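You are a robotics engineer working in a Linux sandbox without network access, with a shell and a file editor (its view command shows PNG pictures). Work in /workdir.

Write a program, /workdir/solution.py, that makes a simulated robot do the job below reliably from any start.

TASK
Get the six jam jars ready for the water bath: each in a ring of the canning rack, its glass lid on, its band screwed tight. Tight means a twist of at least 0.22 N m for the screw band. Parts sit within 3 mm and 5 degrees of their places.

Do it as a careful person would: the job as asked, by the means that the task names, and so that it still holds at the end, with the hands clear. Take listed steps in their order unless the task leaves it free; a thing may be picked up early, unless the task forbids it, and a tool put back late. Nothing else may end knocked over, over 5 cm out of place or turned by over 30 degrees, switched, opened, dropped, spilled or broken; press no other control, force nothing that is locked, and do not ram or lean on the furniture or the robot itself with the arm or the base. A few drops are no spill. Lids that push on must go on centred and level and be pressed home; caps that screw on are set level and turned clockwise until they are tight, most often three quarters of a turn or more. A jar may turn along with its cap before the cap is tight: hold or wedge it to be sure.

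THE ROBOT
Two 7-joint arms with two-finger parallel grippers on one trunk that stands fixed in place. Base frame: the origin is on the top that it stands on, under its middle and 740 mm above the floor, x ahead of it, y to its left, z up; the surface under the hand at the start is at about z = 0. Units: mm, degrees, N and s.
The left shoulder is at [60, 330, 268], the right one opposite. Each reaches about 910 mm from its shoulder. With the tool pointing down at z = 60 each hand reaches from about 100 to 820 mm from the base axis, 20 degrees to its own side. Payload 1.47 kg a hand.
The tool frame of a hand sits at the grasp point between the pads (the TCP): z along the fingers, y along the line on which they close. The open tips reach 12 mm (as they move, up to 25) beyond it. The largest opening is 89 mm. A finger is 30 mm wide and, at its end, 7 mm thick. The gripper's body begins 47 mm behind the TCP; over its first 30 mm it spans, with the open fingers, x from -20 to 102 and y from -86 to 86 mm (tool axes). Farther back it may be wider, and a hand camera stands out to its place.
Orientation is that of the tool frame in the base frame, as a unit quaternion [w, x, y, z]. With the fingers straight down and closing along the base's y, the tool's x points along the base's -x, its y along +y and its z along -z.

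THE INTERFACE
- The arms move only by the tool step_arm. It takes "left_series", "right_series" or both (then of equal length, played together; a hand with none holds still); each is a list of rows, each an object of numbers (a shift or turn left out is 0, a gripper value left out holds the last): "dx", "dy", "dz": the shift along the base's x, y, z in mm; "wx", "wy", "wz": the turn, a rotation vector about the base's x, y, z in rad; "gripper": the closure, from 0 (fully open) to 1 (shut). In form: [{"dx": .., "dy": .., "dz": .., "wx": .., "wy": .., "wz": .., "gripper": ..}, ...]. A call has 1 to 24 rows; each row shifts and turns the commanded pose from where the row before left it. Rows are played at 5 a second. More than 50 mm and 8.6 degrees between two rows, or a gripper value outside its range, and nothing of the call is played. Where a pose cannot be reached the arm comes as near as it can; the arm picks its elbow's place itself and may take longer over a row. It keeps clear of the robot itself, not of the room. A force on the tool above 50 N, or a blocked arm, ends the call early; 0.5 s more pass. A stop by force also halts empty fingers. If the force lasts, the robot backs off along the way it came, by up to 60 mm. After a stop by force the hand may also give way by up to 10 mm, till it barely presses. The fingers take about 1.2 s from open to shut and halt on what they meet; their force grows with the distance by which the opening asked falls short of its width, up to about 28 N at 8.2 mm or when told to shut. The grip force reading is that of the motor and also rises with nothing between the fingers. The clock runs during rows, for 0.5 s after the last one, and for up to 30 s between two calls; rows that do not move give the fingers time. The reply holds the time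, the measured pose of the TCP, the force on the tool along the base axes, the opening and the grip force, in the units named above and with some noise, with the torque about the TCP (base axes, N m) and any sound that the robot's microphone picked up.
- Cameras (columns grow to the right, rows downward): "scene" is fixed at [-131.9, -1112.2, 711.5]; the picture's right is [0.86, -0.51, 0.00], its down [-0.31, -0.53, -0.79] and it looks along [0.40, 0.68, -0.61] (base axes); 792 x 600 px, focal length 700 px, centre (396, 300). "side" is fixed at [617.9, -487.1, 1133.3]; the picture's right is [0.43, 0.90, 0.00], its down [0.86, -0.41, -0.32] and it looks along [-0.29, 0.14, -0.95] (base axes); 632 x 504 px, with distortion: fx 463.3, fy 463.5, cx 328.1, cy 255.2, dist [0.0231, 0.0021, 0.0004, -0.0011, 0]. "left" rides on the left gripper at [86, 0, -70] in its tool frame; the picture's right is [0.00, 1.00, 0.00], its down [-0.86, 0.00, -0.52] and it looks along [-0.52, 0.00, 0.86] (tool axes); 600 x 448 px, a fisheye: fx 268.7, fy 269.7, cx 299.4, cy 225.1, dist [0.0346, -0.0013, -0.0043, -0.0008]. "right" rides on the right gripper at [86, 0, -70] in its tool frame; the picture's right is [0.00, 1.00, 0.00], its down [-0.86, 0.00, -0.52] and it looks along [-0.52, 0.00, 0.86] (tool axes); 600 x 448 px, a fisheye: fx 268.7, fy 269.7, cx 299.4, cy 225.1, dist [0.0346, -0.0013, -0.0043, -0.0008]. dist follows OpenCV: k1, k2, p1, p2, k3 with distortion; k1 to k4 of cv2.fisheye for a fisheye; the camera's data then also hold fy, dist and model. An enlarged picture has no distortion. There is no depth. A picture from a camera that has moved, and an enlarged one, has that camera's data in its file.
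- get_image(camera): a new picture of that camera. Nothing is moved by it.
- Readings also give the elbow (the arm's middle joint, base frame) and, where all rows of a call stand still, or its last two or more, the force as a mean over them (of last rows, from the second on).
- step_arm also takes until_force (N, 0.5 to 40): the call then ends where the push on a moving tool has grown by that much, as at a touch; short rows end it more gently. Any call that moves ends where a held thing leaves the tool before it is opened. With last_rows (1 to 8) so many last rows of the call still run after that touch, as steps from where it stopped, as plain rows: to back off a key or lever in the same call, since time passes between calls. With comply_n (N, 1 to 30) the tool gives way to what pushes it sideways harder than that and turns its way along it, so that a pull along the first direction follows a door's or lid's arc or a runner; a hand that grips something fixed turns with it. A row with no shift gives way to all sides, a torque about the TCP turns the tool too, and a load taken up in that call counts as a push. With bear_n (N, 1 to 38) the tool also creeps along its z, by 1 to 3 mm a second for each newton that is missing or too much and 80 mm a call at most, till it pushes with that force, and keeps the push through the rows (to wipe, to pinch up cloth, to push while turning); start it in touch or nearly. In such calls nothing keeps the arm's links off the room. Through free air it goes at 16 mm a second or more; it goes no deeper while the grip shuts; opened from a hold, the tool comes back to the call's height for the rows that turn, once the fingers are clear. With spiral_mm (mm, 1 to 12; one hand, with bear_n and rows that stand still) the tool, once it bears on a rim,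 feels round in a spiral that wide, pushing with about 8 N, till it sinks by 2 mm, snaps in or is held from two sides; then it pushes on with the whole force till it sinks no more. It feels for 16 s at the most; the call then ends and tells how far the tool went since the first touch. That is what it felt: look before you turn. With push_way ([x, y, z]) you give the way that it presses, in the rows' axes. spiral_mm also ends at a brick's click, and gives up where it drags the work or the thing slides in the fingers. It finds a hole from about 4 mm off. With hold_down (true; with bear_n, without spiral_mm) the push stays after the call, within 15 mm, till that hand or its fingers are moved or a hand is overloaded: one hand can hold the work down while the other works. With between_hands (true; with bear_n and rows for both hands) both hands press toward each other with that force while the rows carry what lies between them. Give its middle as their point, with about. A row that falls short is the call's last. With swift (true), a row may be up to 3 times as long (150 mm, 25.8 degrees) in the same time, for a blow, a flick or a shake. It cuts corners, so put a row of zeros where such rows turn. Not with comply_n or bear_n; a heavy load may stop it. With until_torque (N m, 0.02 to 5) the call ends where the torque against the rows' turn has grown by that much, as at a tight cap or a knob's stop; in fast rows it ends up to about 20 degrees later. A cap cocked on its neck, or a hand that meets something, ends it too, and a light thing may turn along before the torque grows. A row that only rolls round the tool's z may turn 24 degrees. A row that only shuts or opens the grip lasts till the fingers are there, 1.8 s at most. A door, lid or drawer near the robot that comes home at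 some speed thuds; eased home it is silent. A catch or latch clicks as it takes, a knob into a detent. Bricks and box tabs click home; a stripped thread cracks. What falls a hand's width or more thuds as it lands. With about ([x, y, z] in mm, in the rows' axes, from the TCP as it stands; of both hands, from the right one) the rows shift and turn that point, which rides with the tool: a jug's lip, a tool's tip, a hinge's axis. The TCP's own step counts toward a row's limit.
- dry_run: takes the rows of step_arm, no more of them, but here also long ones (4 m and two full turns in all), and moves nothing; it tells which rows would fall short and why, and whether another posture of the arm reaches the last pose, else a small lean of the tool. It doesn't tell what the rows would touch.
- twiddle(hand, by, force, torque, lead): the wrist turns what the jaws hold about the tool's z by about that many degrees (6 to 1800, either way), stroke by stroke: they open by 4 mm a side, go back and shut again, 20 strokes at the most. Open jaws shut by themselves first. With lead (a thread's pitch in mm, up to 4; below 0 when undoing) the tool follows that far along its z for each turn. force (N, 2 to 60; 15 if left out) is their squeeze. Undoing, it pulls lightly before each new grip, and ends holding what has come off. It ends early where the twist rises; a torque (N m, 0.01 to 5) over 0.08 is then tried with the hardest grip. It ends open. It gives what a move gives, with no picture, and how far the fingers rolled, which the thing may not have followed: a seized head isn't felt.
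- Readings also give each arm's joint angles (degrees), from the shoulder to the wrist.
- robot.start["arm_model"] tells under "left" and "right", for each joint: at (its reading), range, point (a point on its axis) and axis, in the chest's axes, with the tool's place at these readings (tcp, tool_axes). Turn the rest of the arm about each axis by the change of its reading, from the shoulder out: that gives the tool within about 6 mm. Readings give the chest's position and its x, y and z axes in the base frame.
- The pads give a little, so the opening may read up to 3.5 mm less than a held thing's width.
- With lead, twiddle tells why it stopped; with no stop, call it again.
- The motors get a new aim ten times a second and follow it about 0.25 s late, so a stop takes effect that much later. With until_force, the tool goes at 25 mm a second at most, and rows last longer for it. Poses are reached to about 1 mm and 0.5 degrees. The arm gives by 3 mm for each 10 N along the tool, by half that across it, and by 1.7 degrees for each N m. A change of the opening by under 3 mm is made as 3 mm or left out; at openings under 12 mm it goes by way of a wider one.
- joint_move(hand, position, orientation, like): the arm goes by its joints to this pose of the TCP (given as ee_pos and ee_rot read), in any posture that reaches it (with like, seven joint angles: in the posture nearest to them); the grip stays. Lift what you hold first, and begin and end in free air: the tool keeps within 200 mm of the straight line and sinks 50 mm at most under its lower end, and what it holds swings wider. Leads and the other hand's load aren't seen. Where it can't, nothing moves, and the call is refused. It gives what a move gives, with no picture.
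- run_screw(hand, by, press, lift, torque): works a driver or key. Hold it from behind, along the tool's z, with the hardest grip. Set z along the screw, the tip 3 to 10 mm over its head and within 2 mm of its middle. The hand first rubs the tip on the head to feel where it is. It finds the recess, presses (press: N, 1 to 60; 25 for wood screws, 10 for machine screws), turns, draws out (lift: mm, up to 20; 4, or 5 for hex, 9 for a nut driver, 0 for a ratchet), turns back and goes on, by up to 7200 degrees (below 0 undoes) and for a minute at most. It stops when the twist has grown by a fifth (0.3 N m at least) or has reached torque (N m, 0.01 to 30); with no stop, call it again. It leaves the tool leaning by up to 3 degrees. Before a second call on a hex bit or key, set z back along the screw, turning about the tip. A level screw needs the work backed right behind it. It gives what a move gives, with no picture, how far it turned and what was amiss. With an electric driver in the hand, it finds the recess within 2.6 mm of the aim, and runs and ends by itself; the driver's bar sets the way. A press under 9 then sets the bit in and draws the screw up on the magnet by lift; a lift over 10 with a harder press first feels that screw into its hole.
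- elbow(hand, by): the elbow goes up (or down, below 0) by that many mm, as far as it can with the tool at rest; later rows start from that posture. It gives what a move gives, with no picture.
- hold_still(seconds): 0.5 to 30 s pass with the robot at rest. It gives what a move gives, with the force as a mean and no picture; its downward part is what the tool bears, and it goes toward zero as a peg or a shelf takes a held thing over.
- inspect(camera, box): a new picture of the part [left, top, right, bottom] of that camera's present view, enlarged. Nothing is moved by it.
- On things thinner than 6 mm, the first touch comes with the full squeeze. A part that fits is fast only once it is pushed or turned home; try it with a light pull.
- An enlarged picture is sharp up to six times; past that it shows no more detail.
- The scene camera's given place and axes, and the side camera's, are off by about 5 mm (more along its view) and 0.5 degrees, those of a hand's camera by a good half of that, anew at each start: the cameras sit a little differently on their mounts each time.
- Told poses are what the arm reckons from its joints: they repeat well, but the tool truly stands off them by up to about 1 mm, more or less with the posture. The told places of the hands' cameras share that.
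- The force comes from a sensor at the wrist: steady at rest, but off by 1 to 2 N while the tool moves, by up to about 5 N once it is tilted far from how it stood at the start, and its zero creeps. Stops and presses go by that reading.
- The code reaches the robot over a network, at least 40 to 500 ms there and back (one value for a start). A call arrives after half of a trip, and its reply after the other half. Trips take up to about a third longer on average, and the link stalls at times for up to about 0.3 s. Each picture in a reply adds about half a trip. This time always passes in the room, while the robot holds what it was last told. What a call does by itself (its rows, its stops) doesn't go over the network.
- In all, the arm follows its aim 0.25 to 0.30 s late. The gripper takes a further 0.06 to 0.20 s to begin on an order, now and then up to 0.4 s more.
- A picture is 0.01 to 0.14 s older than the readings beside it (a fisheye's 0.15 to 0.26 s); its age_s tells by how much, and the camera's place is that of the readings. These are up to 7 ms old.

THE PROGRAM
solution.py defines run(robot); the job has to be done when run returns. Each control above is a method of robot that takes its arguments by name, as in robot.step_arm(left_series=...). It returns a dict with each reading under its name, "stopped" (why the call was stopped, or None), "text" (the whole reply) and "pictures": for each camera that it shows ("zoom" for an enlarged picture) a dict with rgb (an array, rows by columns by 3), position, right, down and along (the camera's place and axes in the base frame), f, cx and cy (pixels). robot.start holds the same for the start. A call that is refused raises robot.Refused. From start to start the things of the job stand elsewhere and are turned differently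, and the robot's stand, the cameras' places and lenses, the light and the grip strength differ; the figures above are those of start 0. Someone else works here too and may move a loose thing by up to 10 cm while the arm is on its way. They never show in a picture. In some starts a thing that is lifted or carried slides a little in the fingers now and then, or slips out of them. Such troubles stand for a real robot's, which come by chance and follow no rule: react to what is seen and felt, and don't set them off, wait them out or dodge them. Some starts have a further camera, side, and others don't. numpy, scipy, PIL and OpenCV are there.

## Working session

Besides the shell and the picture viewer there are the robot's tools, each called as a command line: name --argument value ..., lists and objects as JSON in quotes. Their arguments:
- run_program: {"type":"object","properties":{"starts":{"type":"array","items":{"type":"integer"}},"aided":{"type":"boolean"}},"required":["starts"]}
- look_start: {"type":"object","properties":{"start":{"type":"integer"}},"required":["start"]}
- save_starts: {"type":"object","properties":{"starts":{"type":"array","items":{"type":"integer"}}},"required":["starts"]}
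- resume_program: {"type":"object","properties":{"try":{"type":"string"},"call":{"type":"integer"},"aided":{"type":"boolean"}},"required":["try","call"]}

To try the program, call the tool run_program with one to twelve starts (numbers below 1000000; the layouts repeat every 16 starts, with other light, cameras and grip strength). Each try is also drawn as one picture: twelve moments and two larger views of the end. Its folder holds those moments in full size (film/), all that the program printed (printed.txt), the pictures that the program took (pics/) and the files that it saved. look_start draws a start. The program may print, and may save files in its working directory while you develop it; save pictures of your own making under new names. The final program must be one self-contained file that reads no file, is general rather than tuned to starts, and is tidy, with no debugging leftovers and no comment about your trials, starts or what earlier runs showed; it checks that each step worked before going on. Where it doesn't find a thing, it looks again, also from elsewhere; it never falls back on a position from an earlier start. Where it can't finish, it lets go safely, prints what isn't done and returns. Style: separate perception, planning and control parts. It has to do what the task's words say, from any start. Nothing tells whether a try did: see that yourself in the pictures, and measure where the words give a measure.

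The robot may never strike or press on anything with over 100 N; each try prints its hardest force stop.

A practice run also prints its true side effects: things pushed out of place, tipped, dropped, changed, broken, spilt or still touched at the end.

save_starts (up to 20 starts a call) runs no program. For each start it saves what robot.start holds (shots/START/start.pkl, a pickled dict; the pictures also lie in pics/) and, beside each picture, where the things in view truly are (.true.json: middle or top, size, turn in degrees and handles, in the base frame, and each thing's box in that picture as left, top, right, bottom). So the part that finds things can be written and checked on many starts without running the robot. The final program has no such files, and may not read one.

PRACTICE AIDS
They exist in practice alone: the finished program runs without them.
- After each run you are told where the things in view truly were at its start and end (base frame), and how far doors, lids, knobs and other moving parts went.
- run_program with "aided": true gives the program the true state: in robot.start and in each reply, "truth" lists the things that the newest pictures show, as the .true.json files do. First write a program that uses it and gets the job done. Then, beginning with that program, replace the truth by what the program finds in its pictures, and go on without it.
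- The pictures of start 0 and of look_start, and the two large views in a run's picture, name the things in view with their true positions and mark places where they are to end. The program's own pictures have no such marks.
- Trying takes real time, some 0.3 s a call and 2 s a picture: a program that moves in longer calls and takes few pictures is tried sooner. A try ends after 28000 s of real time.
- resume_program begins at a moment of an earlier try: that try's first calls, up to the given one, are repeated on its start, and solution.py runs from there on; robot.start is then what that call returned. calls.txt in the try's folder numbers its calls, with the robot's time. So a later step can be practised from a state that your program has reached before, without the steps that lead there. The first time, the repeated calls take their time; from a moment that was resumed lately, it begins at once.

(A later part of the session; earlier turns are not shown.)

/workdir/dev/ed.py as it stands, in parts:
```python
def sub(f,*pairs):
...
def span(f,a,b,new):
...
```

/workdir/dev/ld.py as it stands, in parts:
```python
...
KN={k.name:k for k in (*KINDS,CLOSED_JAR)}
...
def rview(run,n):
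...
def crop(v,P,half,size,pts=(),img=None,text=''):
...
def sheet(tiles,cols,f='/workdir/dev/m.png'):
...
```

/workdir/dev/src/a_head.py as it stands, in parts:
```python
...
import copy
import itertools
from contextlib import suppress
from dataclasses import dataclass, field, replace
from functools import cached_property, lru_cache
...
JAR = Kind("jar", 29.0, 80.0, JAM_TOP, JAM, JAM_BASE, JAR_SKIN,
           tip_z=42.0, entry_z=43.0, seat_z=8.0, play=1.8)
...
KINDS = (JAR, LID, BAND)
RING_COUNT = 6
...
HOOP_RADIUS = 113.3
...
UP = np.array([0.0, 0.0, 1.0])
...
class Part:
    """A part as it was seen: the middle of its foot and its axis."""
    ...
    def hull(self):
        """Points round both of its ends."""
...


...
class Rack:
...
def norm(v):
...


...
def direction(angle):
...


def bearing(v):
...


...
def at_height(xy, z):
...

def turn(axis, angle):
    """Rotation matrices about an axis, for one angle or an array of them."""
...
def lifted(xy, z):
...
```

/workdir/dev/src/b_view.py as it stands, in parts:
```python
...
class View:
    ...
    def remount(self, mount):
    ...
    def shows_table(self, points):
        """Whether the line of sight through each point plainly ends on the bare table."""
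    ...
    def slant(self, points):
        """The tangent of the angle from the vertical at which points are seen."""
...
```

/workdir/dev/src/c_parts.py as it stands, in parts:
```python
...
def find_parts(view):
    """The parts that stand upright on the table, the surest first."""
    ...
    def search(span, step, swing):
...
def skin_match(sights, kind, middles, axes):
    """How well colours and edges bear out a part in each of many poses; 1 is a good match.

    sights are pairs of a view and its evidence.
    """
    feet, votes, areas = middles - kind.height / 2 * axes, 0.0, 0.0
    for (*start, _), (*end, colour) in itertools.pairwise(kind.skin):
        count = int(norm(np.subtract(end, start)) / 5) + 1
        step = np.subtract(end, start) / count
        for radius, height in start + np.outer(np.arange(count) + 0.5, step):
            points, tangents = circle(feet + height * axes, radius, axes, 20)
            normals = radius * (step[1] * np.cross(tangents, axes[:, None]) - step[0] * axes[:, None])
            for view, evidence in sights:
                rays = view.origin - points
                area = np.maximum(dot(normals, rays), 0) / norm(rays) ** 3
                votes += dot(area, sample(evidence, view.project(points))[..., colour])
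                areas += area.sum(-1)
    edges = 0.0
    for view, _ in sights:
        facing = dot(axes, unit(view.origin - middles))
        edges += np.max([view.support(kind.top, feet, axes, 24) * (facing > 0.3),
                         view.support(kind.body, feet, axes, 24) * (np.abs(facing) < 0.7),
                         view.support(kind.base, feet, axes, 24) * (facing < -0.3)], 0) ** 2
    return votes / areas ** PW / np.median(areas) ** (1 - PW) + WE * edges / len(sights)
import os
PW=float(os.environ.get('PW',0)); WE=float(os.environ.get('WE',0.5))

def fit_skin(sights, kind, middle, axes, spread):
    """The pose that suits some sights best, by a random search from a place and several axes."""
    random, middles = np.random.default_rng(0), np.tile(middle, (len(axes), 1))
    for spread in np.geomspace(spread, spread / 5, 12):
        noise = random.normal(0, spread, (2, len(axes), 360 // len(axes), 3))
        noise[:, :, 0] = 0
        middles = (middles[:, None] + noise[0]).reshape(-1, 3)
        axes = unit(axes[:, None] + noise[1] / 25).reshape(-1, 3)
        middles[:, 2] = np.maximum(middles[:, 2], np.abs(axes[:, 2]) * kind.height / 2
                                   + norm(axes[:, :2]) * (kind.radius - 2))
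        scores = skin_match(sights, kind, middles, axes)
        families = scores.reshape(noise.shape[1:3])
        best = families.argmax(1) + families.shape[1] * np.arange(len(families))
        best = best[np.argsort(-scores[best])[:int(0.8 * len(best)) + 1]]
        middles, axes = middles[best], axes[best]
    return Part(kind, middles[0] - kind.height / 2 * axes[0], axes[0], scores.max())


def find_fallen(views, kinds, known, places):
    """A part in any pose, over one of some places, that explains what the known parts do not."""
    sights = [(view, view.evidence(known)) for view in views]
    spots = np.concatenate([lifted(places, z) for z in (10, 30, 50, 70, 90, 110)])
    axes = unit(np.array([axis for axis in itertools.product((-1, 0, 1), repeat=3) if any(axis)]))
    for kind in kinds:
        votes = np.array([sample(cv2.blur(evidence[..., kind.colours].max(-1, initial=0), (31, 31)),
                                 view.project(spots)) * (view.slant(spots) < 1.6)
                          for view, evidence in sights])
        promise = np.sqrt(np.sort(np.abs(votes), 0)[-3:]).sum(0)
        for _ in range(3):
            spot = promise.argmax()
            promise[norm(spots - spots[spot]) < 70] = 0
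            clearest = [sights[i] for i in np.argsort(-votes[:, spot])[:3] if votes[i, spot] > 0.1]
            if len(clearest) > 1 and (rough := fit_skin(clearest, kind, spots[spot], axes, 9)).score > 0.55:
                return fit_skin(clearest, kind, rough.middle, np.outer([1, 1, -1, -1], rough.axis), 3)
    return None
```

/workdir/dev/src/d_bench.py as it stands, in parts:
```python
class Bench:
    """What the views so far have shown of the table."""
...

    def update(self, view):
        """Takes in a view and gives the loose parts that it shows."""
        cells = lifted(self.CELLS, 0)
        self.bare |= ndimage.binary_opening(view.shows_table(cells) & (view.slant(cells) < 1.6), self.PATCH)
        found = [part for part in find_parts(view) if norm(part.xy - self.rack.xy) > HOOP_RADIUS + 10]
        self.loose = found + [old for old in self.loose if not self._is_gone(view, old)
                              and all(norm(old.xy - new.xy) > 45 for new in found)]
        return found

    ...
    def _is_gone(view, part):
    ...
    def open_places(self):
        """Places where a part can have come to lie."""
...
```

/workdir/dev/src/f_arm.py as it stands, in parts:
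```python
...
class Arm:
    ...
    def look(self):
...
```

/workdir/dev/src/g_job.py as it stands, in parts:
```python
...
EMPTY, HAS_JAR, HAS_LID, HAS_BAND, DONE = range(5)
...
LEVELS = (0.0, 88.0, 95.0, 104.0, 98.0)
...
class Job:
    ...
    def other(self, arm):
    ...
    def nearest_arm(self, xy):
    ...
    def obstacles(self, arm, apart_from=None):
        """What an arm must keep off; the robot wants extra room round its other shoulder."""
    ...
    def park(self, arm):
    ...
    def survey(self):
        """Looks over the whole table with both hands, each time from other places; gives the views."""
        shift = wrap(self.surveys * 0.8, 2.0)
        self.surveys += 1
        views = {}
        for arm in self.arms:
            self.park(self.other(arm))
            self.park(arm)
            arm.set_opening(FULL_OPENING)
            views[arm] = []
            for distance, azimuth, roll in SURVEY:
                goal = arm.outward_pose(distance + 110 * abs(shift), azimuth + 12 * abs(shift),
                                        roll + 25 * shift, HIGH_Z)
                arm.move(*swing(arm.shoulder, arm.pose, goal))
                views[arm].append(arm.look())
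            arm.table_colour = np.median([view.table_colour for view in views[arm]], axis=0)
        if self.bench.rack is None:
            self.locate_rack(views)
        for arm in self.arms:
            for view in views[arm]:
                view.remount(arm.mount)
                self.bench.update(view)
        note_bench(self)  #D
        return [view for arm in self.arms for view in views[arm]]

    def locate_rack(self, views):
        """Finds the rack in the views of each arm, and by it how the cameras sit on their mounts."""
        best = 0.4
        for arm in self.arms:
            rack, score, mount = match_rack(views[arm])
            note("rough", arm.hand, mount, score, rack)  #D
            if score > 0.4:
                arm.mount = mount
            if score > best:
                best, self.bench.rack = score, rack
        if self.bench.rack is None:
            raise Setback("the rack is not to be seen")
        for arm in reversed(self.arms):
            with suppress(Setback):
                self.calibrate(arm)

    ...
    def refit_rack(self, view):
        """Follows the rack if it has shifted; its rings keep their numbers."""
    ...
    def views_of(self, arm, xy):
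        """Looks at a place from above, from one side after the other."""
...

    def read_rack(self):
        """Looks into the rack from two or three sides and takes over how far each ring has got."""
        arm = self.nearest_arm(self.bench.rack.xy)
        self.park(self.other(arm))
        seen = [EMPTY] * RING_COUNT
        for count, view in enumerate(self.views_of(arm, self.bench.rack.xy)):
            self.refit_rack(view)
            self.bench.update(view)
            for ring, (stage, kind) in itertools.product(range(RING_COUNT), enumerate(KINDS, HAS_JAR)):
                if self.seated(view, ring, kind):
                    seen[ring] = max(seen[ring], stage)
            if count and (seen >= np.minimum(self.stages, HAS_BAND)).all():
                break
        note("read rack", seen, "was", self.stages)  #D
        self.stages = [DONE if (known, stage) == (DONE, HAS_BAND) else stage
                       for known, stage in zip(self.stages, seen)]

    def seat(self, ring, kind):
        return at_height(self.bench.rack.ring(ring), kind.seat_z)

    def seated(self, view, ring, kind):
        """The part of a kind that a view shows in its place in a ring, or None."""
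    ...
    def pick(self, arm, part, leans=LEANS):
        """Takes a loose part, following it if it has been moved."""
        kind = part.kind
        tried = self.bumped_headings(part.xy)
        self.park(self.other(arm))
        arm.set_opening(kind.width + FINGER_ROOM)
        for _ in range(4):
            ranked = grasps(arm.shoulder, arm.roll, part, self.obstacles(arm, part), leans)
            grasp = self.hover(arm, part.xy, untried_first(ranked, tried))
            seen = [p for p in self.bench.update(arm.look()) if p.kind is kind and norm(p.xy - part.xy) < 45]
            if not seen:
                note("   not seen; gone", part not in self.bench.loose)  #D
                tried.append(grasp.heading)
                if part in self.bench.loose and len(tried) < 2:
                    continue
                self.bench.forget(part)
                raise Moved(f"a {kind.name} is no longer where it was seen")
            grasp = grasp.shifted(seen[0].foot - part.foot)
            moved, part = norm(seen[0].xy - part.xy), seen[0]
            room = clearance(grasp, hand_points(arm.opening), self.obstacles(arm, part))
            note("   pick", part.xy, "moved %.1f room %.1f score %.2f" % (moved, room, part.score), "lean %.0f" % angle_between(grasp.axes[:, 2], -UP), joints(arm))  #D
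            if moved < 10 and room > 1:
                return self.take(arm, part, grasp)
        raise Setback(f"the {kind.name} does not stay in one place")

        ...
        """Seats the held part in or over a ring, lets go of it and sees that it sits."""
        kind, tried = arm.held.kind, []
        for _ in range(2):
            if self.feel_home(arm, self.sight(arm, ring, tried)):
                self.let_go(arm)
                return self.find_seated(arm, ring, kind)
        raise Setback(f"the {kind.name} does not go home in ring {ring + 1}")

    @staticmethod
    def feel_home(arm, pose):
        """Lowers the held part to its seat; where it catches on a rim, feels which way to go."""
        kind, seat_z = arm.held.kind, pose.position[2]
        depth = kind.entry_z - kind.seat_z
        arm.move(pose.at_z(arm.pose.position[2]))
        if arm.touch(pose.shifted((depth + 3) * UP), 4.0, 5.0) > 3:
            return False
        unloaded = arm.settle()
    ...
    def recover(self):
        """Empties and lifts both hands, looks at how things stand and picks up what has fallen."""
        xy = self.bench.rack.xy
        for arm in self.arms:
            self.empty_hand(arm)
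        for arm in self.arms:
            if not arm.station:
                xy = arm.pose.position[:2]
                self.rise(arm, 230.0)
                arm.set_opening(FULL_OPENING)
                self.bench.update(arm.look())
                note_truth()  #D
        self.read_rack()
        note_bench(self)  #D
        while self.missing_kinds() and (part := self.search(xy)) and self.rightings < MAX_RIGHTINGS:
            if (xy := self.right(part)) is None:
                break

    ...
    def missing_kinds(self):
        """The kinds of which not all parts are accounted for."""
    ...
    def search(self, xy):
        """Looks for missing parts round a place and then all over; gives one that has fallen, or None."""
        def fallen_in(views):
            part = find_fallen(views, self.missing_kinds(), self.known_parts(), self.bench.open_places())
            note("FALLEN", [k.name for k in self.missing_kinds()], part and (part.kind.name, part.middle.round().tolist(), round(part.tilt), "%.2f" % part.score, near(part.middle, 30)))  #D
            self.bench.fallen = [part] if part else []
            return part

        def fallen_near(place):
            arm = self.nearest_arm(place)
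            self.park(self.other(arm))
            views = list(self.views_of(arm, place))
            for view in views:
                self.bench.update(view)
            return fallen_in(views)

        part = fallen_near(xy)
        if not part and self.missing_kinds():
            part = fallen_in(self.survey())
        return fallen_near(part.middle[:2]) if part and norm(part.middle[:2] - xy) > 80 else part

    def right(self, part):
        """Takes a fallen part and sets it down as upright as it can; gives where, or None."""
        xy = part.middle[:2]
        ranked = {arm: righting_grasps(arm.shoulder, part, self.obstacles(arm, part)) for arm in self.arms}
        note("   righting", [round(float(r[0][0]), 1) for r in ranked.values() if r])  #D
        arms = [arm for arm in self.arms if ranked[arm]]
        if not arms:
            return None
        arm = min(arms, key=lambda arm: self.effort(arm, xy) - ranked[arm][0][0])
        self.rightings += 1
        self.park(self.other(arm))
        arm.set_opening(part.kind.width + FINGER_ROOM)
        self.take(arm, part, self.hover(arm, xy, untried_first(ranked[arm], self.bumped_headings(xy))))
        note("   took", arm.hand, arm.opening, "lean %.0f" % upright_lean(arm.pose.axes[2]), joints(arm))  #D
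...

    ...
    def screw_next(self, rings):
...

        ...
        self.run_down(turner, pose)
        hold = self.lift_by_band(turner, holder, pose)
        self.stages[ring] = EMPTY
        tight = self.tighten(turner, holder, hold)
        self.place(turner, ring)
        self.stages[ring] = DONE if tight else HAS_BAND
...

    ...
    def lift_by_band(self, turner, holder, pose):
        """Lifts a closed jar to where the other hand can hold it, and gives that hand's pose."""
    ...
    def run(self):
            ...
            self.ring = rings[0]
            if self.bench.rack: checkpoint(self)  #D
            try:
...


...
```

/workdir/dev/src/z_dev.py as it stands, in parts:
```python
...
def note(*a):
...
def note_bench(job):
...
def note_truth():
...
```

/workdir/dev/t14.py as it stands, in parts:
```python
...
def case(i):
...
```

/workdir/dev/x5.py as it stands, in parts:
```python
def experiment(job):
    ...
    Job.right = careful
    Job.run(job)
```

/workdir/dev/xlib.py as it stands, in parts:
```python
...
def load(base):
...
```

```bash
cd /workdir/dev; python3 - <<'EOF'
from ed import *
span('c_parts.py','    return votes / areas ** PW','def fit_skin','''    return votes / np.median(areas) + 0.6 * edges / len(sights)


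''')
sub('c_parts.py','''def find_fallen(''','''def settled(part):
    """Corrects the pose of a part that touches the table to one in which it can rest there."""
    tilt = 90 * round(part.tilt / 90)
    if part.hull()[:, 2].min() > 6 or abs(part.tilt - tilt) > 15:
        return part
    axis = turn(direction(bearing(part.axis) + 90), tilt) @ UP
    middle = at_height(part.middle, part.kind.radius if tilt == 90 else part.kind.height / 2)
    return replace(part, foot=middle - part.kind.height / 2 * axis, axis=axis)


def find_fallen(''',
'''                return fit_skin(clearest, kind, rough.middle, np.outer([1, 1, -1, -1], rough.axis), 3)
''','''                either_way = np.outer([1, 1, -1, -1], rough.axis)
                return settled(fit_skin(clearest, kind, rough.middle, either_way, 3))
''')
span('d_bench.py','    def update(self, view):','    @staticmethod','''    def update(self, *views):
        """Takes in views and gives the loose parts that they show; of several, two have to agree."""
        cells, sightings, found = lifted(self.CELLS, 0), [], []
        for view in views:
            self.bare |= ndimage.binary_opening(view.shows_table(cells) & (view.slant(cells) < 1.6),
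                                                self.PATCH)
            self.loose = [part for part in self.loose if not self._is_gone(view, part)]
            sightings += [part for part in find_parts(view)
                          if norm(part.xy - self.rack.xy) > HOOP_RADIUS + 10]
        for part in sorted(sightings, key=lambda part: -part.score):
            agreeing = sum(other.kind is part.kind and norm(other.xy - part.xy) < 8 for other in sightings)
            if agreeing >= min(len(views), 2) and all(norm(part.xy - new.xy) > 45 for new in found):
                found.append(part)
        self.loose = found + [old for old in self.loose if all(norm(old.xy - new.xy) > 45 for new in found)]
        return found

''')
span('g_job.py','        for arm in self.arms:\n            for view in views[arm]:\n                view.remount','    def locate_rack','''        for arm in self.arms:
            for view in views[arm]:
                view.remount(arm.mount)
        return [view for arm in self.arms for view in views[arm]]

''')
span('g_job.py','    def read_rack(self):','    def seat(self','''    def inspect(self, xy):
        """Looks at a place from three sides, takes in the loose parts there and gives the views."""
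        arm = self.nearest_arm(xy)
        self.park(self.other(arm))
        views = list(self.views_of(arm, xy))
        self.bench.update(*views)
        return views

    def read_rack(self):
        """Takes over how far each ring has got; what is not expected there has to show from all sides."""
        sightings = Counter()
        for view in self.inspect(self.bench.rack.xy):
            self.refit_rack(view)
            sightings.update(place for place in itertools.product(range(RING_COUNT), KINDS)
                             if self.seated(view, *place))
        note("read rack", [[sightings[r, k] for k in KINDS] for r in range(6)], "was", self.stages)  #D
        for ring, known in enumerate(self.stages):
            seen = max((stage for stage, kind in enumerate(KINDS, HAS_JAR)
                        if sightings[ring, kind] >= (1 if stage <= known else 3)), default=EMPTY)
            self.stages[ring] = DONE if (known, seen) == (DONE, HAS_BAND) else seen

''')
sub('g_job.py','''                self.bench.update(arm.look())
                note_truth()  #D
        self.read_rack()
        note_bench(self)  #D
        while self.missing_kinds() and (part := self.search(xy)) and''','''        self.read_rack()
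        note_truth()  #D
        while (part := self.search(xy)) and''',
'''                self.survey()

    def next_rings''','''                for view in self.survey():
                    self.bench.update(view)
                note_bench(self)  #D

    def next_rings''')
span('g_job.py','        def fallen_near(place):','    def right(self','''        part = fallen_in(self.inspect(xy))
        if not part and self.missing_kinds():
            views = self.survey()
            self.bench.update(*views)
            if not (part := fallen_in(views)) and self.missing_kinds():
                for view in views:
                    self.bench.update(view)
        if part and norm(part.middle[:2] - xy) > 80:
            part = fallen_in(self.inspect(part.middle[:2]))
        note_bench(self)  #D
        return part

''')
sub('a_head.py','import itertools\n','import itertools\nfrom collections import Counter\n')
EOF
python3 t14.py 1 5 7 8 10 11 13 14 16; cd ..; sed -i "s/P = {.*}; play/P = {'jar': 0.3, 'lid': 0.2, 'band': 0.2, 'closed jar': 0.45}; play/" dev/x5.py; sed -e "s/'jar': 0.3/'jar': 0.4/" -e 's/^    Job.run(job)/    step = Job.step\n    def limited(self):\n        if self.rightings: raise KeyError("enough")\n        step(self)\n    Job.step = limited\n    Job.run(job)/' dev/x5.py > dev/x6.py; python3 dev/build.py dev/x6.py; grep "read rack" runs/033_start{32,45}/log.txt
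```

```text
1 closed jar True err [0. 0. 1.] tilt 23/25 score 1.38 [] 5.4s
5 lid True err [-0.  1.  1.] tilt 3/0 score 1.28 [] 2.9s
7 band True err [ 0.  0. -0.] tilt 90/90 score 0.84 [] 2.6s
8 band True err [1. 0. 0.] tilt 180/180 score 1.09 [] 3.8s
10 lid None
11 band True err [-0.  1. -0.] tilt 90/90 score 0.95 [] 3.3s
13 lid True err [-0.  0.  3.] tilt 175/180 score 0.83 [] 2.8s
14 closed jar True err [-2.  0.  0.] tilt 28/29 score 1.32 [] 3.8s
16 closed jar True err [ 37. 178.  -4.] tilt 24/93 score 1.63 [] 3.9s
1953 lines
runs/033_start32/log.txt:[106 219s] read rack [0, 1, 0, 0, 0, 0] was [0, 0, 0, 0, 0, 0]
runs/033_start32/log.txt:[130 261s] read rack [0, 1, 0, 0, 0, 0] was [0, 1, 0, 0, 0, 0]
runs/033_start45/log.txt:[102 221s] read rack [0, 0, 0, 0, 0, 1] was [0, 0, 0, 0, 0, 0]
runs/033_start45/log.txt:[243 484s] read rack [1, 1, 1, 1, 1, 0] was [1, 1, 1, 1, 1, 1]
```

```bash
cd /workdir/dev; python3 - <<'EOF'
from ed import *
sub('g_job.py','''        hold = self.lift_by_band(turner, holder, pose)
        self.stages[ring] = EMPTY
''','''        self.stages[ring] = EMPTY
        hold = self.lift_by_band(turner, holder, pose)
''')
import ld,t14
from t14 import *
os.remove('/tmp/case10.pkl')
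vs,k,known,places,me=case(10); print([(p.kind.name,p.foot) for p in known if norm(p.xy-me['centre'][:2])<50])
fs=ld.fit_skin
def f(s,k,m,a,sp):
    p=fs(s,k,m,a,sp); print(len(s),m,p.middle,p.tilt,p.score); return p
ld.fit_skin=f
ld.find_fallen(vs,[k],known,places)
EOF
```

```text
[]
3 [ 500. -640.   30.] [ 516.39 -650.89    9.52] 172.63083606610272 0.8053806662879159
3 [ 516.39 -650.89    9.52] [ 516.94 -650.91    8.55] 175.30122313057825 0.8527237986663945
```

```bash
cd /workdir; python3 dev/build.py dev/x6.py
```

```text
1953 lines
```

run_program --starts '[10,40]' --aided true

```text
start 10: the program ran to its end; ended at 648 s after 296 calls; force stops 0; side effects: none; picture: runs/034_start10/film.png
truly, at the start (base frame, mm): canning rack middle [416.0, 81.0, 35.0], turned 179.0 degrees; red jam jar middle [291.0, 398.0, 40.0], turned 51.0 degrees; glass lid middle [393.0, 401.0, 7.0], turned -170.0 degrees; red jam jar middle [139.0, 488.0, 40.0], turned 139.0 degrees; glass lid middle [122.0, 183.0, 7.0], turned -73.0 degrees; red jam jar middle [528.0, 475.0, 40.0], turned -119.0 degrees; glass lid middle [249.0, 284.0, 7.0], turned 152.0 degrees; red jam jar middle [550.0, 384.0, 40.0], turned -167.0 degrees; glass lid middle [213.0, -295.0, 7.0], turned 165.0 degrees; red jam jar middle [463.0, 296.0, 40.0], turned -92.0 degrees; glass lid middle [233.0, 54.0, 7.0], turned 163.0 degrees; red jam jar middle [265.0, 514.0, 40.0], turned -168.0 degrees; glass lid middle [424.0, -215.0, 7.0], turned -115.0 degrees; screw band middle [95.0, 54.0, 11.0], turned -179.0 degrees; screw band middle [101.0, -108.0, 11.0], turned -111.0 degrees; screw band middle [216.0, -114.0, 11.0], turned 96.0 degrees
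truly, at the end (base frame, mm): canning rack middle [416.0, 81.0, 35.0], turned 179.0 degrees; red jam jar middle [457.0, 149.0, 48.0], turned 139.0 degrees; glass lid middle [393.0, 401.0, 7.0], turned -170.0 degrees; red jam jar middle [139.0, 488.0, 40.0], turned 139.0 degrees; glass lid middle [122.0, 183.0, 7.0], turned -73.0 degrees; red jam jar middle [478.0, 272.0, 40.0], turned -154.0 degrees; glass lid middle [249.0, 284.0, 7.0], turned 152.0 degrees; red jam jar middle [379.0, 151.0, 48.0], turned -13.0 degrees; glass lid middle [213.0, -295.0, 7.0], turned 165.0 degrees; red jam jar middle [567.0, 128.0, 29.0], turned -178.0 degrees; glass lid middle [233.0, 54.0, 7.0], turned 163.0 degrees; red jam jar middle [337.0, 82.0, 48.0], turned -111.0 degrees; glass lid middle [424.0, -215.0, 7.0], turned -115.0 degrees; screw band middle [95.0, 54.0, 11.0], turned -179.0 degrees; screw band middle [101.0, -108.0, 11.0], turned -111.0 degrees; screw band middle [216.0, -114.0, 11.0], turned 96.0 degrees
Traceback (most recent call last):
  File "solution.py", line 1866, in run
    self.step()
    ~~~~~~~~~^^
  File "solution.py", line 1950, in limited
    if self.rightings: raise KeyError("enough")
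                       ^^^^^^^^^^^^^^^^^^^^^^^^
KeyError: 'enough'
[296 647s] end [1, 0, 0, 0, 1, 1] real 647

start 40: the program ran to its end; ended at 367 s after 223 calls; force stops 0; side effects: none; picture: runs/034_start40/film.png
truly, at the start (base frame, mm): canning rack middle [357.0, -481.0, 35.0], turned -90.0 degrees; red jam jar middle [178.0, -244.0, 40.0], turned -47.0 degrees; glass lid middle [283.0, -310.0, 7.0], turned -49.0 degrees; red jam jar middle [541.0, -103.0, 40.0], turned -4.0 degrees; glass lid middle [144.0, -121.0, 7.0], turned 109.0 degrees; red jam jar middle [294.0, -103.0, 40.0], turned 162.0 degrees; glass lid middle [434.0, -86.0, 7.0], turned 38.0 degrees; red jam jar middle [422.0, -295.0, 40.0], turned 88.0 degrees; glass lid middle [145.0, -524.0, 7.0], turned 1.0 degrees; red jam jar middle [368.0, -197.0, 40.0], turned -177.0 degrees; glass lid middle [342.0, -839.0, 7.0], turned 139.0 degrees; red jam jar middle [534.0, -197.0, 40.0], turned -83.0 degrees; glass lid middle [130.0, -614.0, 7.0], turned -60.0 degrees; screw band middle [326.0, -655.0, 11.0], turned -110.0 degrees; screw band middle [428.0, -754.0, 11.0], turned -1.0 degrees; screw band middle [60.0, -766.0, 11.0], turned -117.0 degrees
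truly, at the end (base frame, mm): canning rack middle [356.0, -481.0, 35.0], turned -90.0 degrees; red jam jar middle [178.0, -244.0, 40.0], turned -47.0 degrees; glass lid middle [283.0, -310.0, 7.0], turned -49.0 degrees; red jam jar middle [541.0, -103.0, 40.0], turned -4.0 degrees; glass lid middle [144.0, -121.0, 7.0], turned 109.0 degrees; red jam jar middle [356.0, -401.0, 48.0], turned 155.0 degrees; glass lid middle [434.0, -86.0, 7.0], turned 38.0 degrees; red jam jar middle [220.0, -602.0, 40.0], turned 154.0 degrees; glass lid middle [145.0, -524.0, 7.0], turned 1.0 degrees; red jam jar middle [317.0, -127.0, 40.0], turned -170.0 degrees; glass lid middle [342.0, -839.0, 7.0], turned 139.0 degrees; red jam jar middle [534.0, -197.0, 40.0], turned -83.0 degrees; glass lid middle [130.0, -614.0, 7.0], turned -60.0 degrees; screw band middle [326.0, -655.0, 11.0], turned -110.0 degrees; screw band middle [428.0, -754.0, 11.0], turned -1.0 degrees; screw band middle [60.0, -766.0, 11.0], turned -117.0 degrees
Traceback (most recent call last):
  File "solution.py", line 1866, in run
    self.step()
    ~~~~~~~~~^^
  File "solution.py", line 1950, in limited
    if self.rightings: raise KeyError("enough")
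                       ^^^^^^^^^^^^^^^^^^^^^^^^
KeyError: 'enough'
[87 162s] SETBACK the grip missed the jar
[124 216s] SETBACK the jar slipped out of the hand
[223 367s] end [1, 0, 0, 0, 0, 0] real 392
```

```bash
cd /workdir; cat > dev/fl.sh <<'EOF'
#!/bin/bash
# fl.sh RUNPREFIX: fallen-part story of runs
for d in /workdir/runs/$1*; do echo == $(basename $d); grep -h -E "FALLEN \['|DROP|SETBACK|MOVED|righting \[\]|took|set down|NO WAY${2:+|$2}" $d/log.txt | grep -v "SETBACK dropped" | sed 's/\.0\([],]\)/\1/g; s/  */ /g; s/ [0-9]*s\]/]/; s/[,'"'"']//g; s/c\[[^]]*\] y[-0-9]* t0 //' | cut -c1-140; done
EOF
chmod +x dev/fl.sh; dev/fl.sh 034 "read rack|stop:"; grep -h -A3 "took" runs/034*/log.txt | grep held | cut -c1-150
```

```text
== 034_start10
[155] DROP jar [ 478.8 95.2 166.3] from rack 64
[171] read rack [[3 0 0] [0 0 0] [0 0 0] [0 0 0] [3 0 0] [3 0 0]] was [1 0 0 0 1 1]
[184] FALLEN [jar] (jar [568 127 29] 90 0.97 r[567 128 29] y-178 t90)
[196] FALLEN [jar] (jar [567 127 29] 90 0.91 r[567 128 29] y-178 t90)
[196] righting []
[207] DROP jar [ 269.6 101.8 167.3] from rack 148
[223] read rack [[3 0 0] [0 0 0] [0 0 0] [0 0 0] [3 0 0] [3 0 0]] was [1 0 0 0 1 1]
[236] FALLEN [jar] (jar [236 200 29] 90 0.84 r[237 198 29] y24 t90)
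[249] FALLEN [jar] (jar [237 199 29] 90 1.05 r[237 198 29] y24 t90)
[257] took left 57.3 lean -0 [16 -30 30 178 29 32 132]
[263] set down [ 500. 260. 0.] gap -2.8 lean -66 [75 -94 -119 146 -167 20 55]
[284] FALLEN [jar] (jar [568 126 29] 90 1.00 r[567 128 29] y-178 t90)
[296] FALLEN [jar] (jar [567 127 29] 90 0.81 r[567 128 29] y-178 t90)
[296] righting []
== 034_start40
[87] SETBACK the grip missed the jar
[102] read rack [[3 0 0] [0 0 0] [0 0 0] [0 0 0] [0 0 0] [0 0 0]] was [1 0 0 0 0 0]
[124] stop: stopped in row 5 (right hand): the held thing left the tool; the commanded [ 378.4 -298. 108.9] 15
[124] SETBACK the jar slipped out of the hand
[139] read rack [[3 0 0] [0 0 0] [0 0 0] [0 0 0] [0 0 0] [0 0 0]] was [1 0 0 0 0 0]
[161] DROP jar [ 287.8 -521.1 148.5] from rack 80
[179] read rack [[3 0 0] [0 0 0] [0 0 0] [0 0 0] [0 0 0] [0 0 0]] was [1 0 0 0 0 0]
[192] FALLEN [jar] (jar [266 -471 82] 4 1.14 r[268 -473 82] y-177 t0)
[198] took right 58.0 lean -0 [-35 -34 1 170 1 45 5]
[203] set down [ 220. -600. 0.] gap -0.4 lean 2 [-50 -10 -10 159 -3 32 12]
[262 578s]    held [-46.   -0.1  14.2] slid [-2.2 -0.1  1. ] turned 0.0 score 0.77 [80, -73, -105, 149, -173, 16, 87]
[202 336s]    held [  2.    0.   64.2] slid [ 6.   0.   1.3] turned 6.3 score 0.75 [-52, -23, -8, 161, -6, 38, 15]
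```

```bash
cd /workdir/dev; cat t10.py | head -20; cat > /tmp/t.py <<'EOF'
import sys; sys.path.insert(0,'/workdir/dev')
from ld import *
run='034_start10'; ns=sorted(int(os.path.basename(f)[1:-4]) for f in glob.glob(f'/workdir/runs/{run}/v*.pkl'))
vs=[rview(run,n) for n in ns[-3:]]
c=pickle.load(open(f'/workdir/runs/{run}/ck296.pkl','rb')); b=Bench(); b.rack=Rack(*c['rack']); b.bare=c['bare']; b.loose=[Part(KN[a],f,x) for a,f,x in c['loose']]
known=b.loose+[Part(JAR,at_height(b.rack.ring(r),8)) for r in (0,4,5)]
p=find_fallen(vs,[JAR],known,b.open_places()); b.fallen=[p]; print(p.middle,p.axis)
ob=b.obstacles([LEVELS[s] for s in c['stages']],p); print(ob[norm(ob[:,:2]-p.middle[:2])<ob[:,2]+70])
sheet([crop(v,p.middle,150,400) for v in vs],3)
EOF
python3 /tmp/t.py
```

```text
from ld import *
import types
# offline dry test of choose on checkpoints
def note(*a): pass
def mkjob(ck,start=0):
    r=types.SimpleNamespace(start=pickle.load(open(f'/workdir/shots/{start}/start.pkl','rb'))); job=Job(r); c=pickle.load(open(ck,'rb')); b=job.bench
    job.stages=c['stages']; b.rack=Rack(*c['rack']); b.loose=[Part(KN[p[0]],*p[1:]) for p in c['loose']]; b.bare=c['bare']; return job
for run in sys.argv[1:]:
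    job=mkjob(min(glob.glob(f'/workdir/runs/{run}/ck*.pkl'),key=lambda f:int(f.split('ck')[-1][:-4]))); t=time.time(); print(run,job.bench.rack)
    for stage in range(3):
        out=[]
        for _ in range(6):
            ch=job.choose(job.bench.parts(KINDS[stage]),[r for r in range(6) if job.stages[r]==stage])
            if not ch: out.append('none'); break
            a,p,r,l=ch; job.bench.forget(p); job.stages[r]+=1; a.station=None; job.other(a).station='parked'
            out.append('%s %d>%d%s'%(a.hand[0],norm(p.xy-a.shoulder[:2]),norm(job.bench.rack.ring(r)-a.shoulder[:2]),'' if l and l[0]==0 else l))
        print('  ',*out,sep=' | ')
    print('%.1f s'%(time.time()-t))Traceback (most recent call last):
  File "/tmp/t.py", line 5, in <module>
    c=pickle.load(open(f'/workdir/runs/{run}/ck296.pkl','rb')); b=Bench(); b.rack=Rack(*c['rack']); b.bare=c['bare']; b.loose=[Part(KN[a],f,x) for a,f,x in c['loose']]
                  ~~~~^^^^^^^^^^^^^^^^^^^^^^^^^^^^^^^^^^^^^^^
FileNotFoundError: [Errno 2] No such file or directory: '/workdir/runs/034_start10/ck296.pkl'
```

View /workdir/dev/m.png

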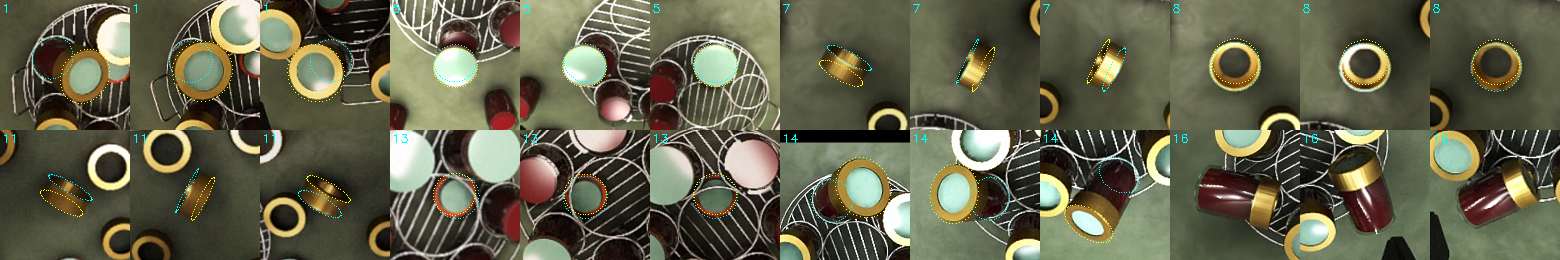

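```bash
cd /workdir; ls runs/034_start10/ck*; sed -i 's/ck296/ck207/' /tmp/t.py; python3 /tmp/t.py
```

```text
runs/034_start10/ck121.pkl
runs/034_start10/ck144.pkl
runs/034_start10/ck155.pkl
runs/034_start10/ck207.pkl
runs/034_start10/ck77.pkl
runs/034_start10/ck99.pkl
[567.42 127.23  29.  ] [ 0.05 -1.    0.  ]
[[416.18  80.06 115.3   43.2 ]
 [600.    60.    15.    80.  ]
 [600.   200.    15.    80.  ]
 [620.    80.    15.    80.  ]
 [620.   100.    15.    80.  ]
 [620.   120.    15.    80.  ]
 [620.   140.    15.    80.  ]
 [620.   160.    15.    80.  ]
 [620.   180.    15.    80.  ]
 [640.   100.    15.   112.  ]
 [640.   120.    15.   112.  ]
 [640.   140.    15.   112.  ]
 [640.   160.    15.   112.  ]
 [496.15  78.06  30.     0.  ]]
```

View /workdir/dev/m.png

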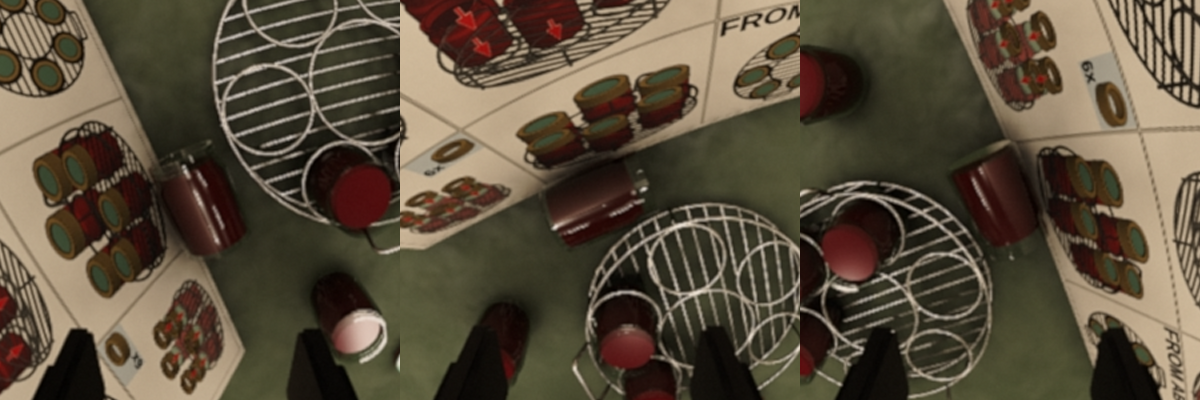

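```bash
cd /workdir; sed -i "s/P = {.*}; play/P = {'jar': 0.12, 'lid': 0.15, 'band': 0.15, 'closed jar': 0.4}; play/" dev/x5.py; sed -i 's/if self.bench.rack: checkpoint/if self.bench.rack: checkpoint/' dev/src/g_job.py; python3 dev/build.py dev/x5.py
```

```text
1948 lines
```

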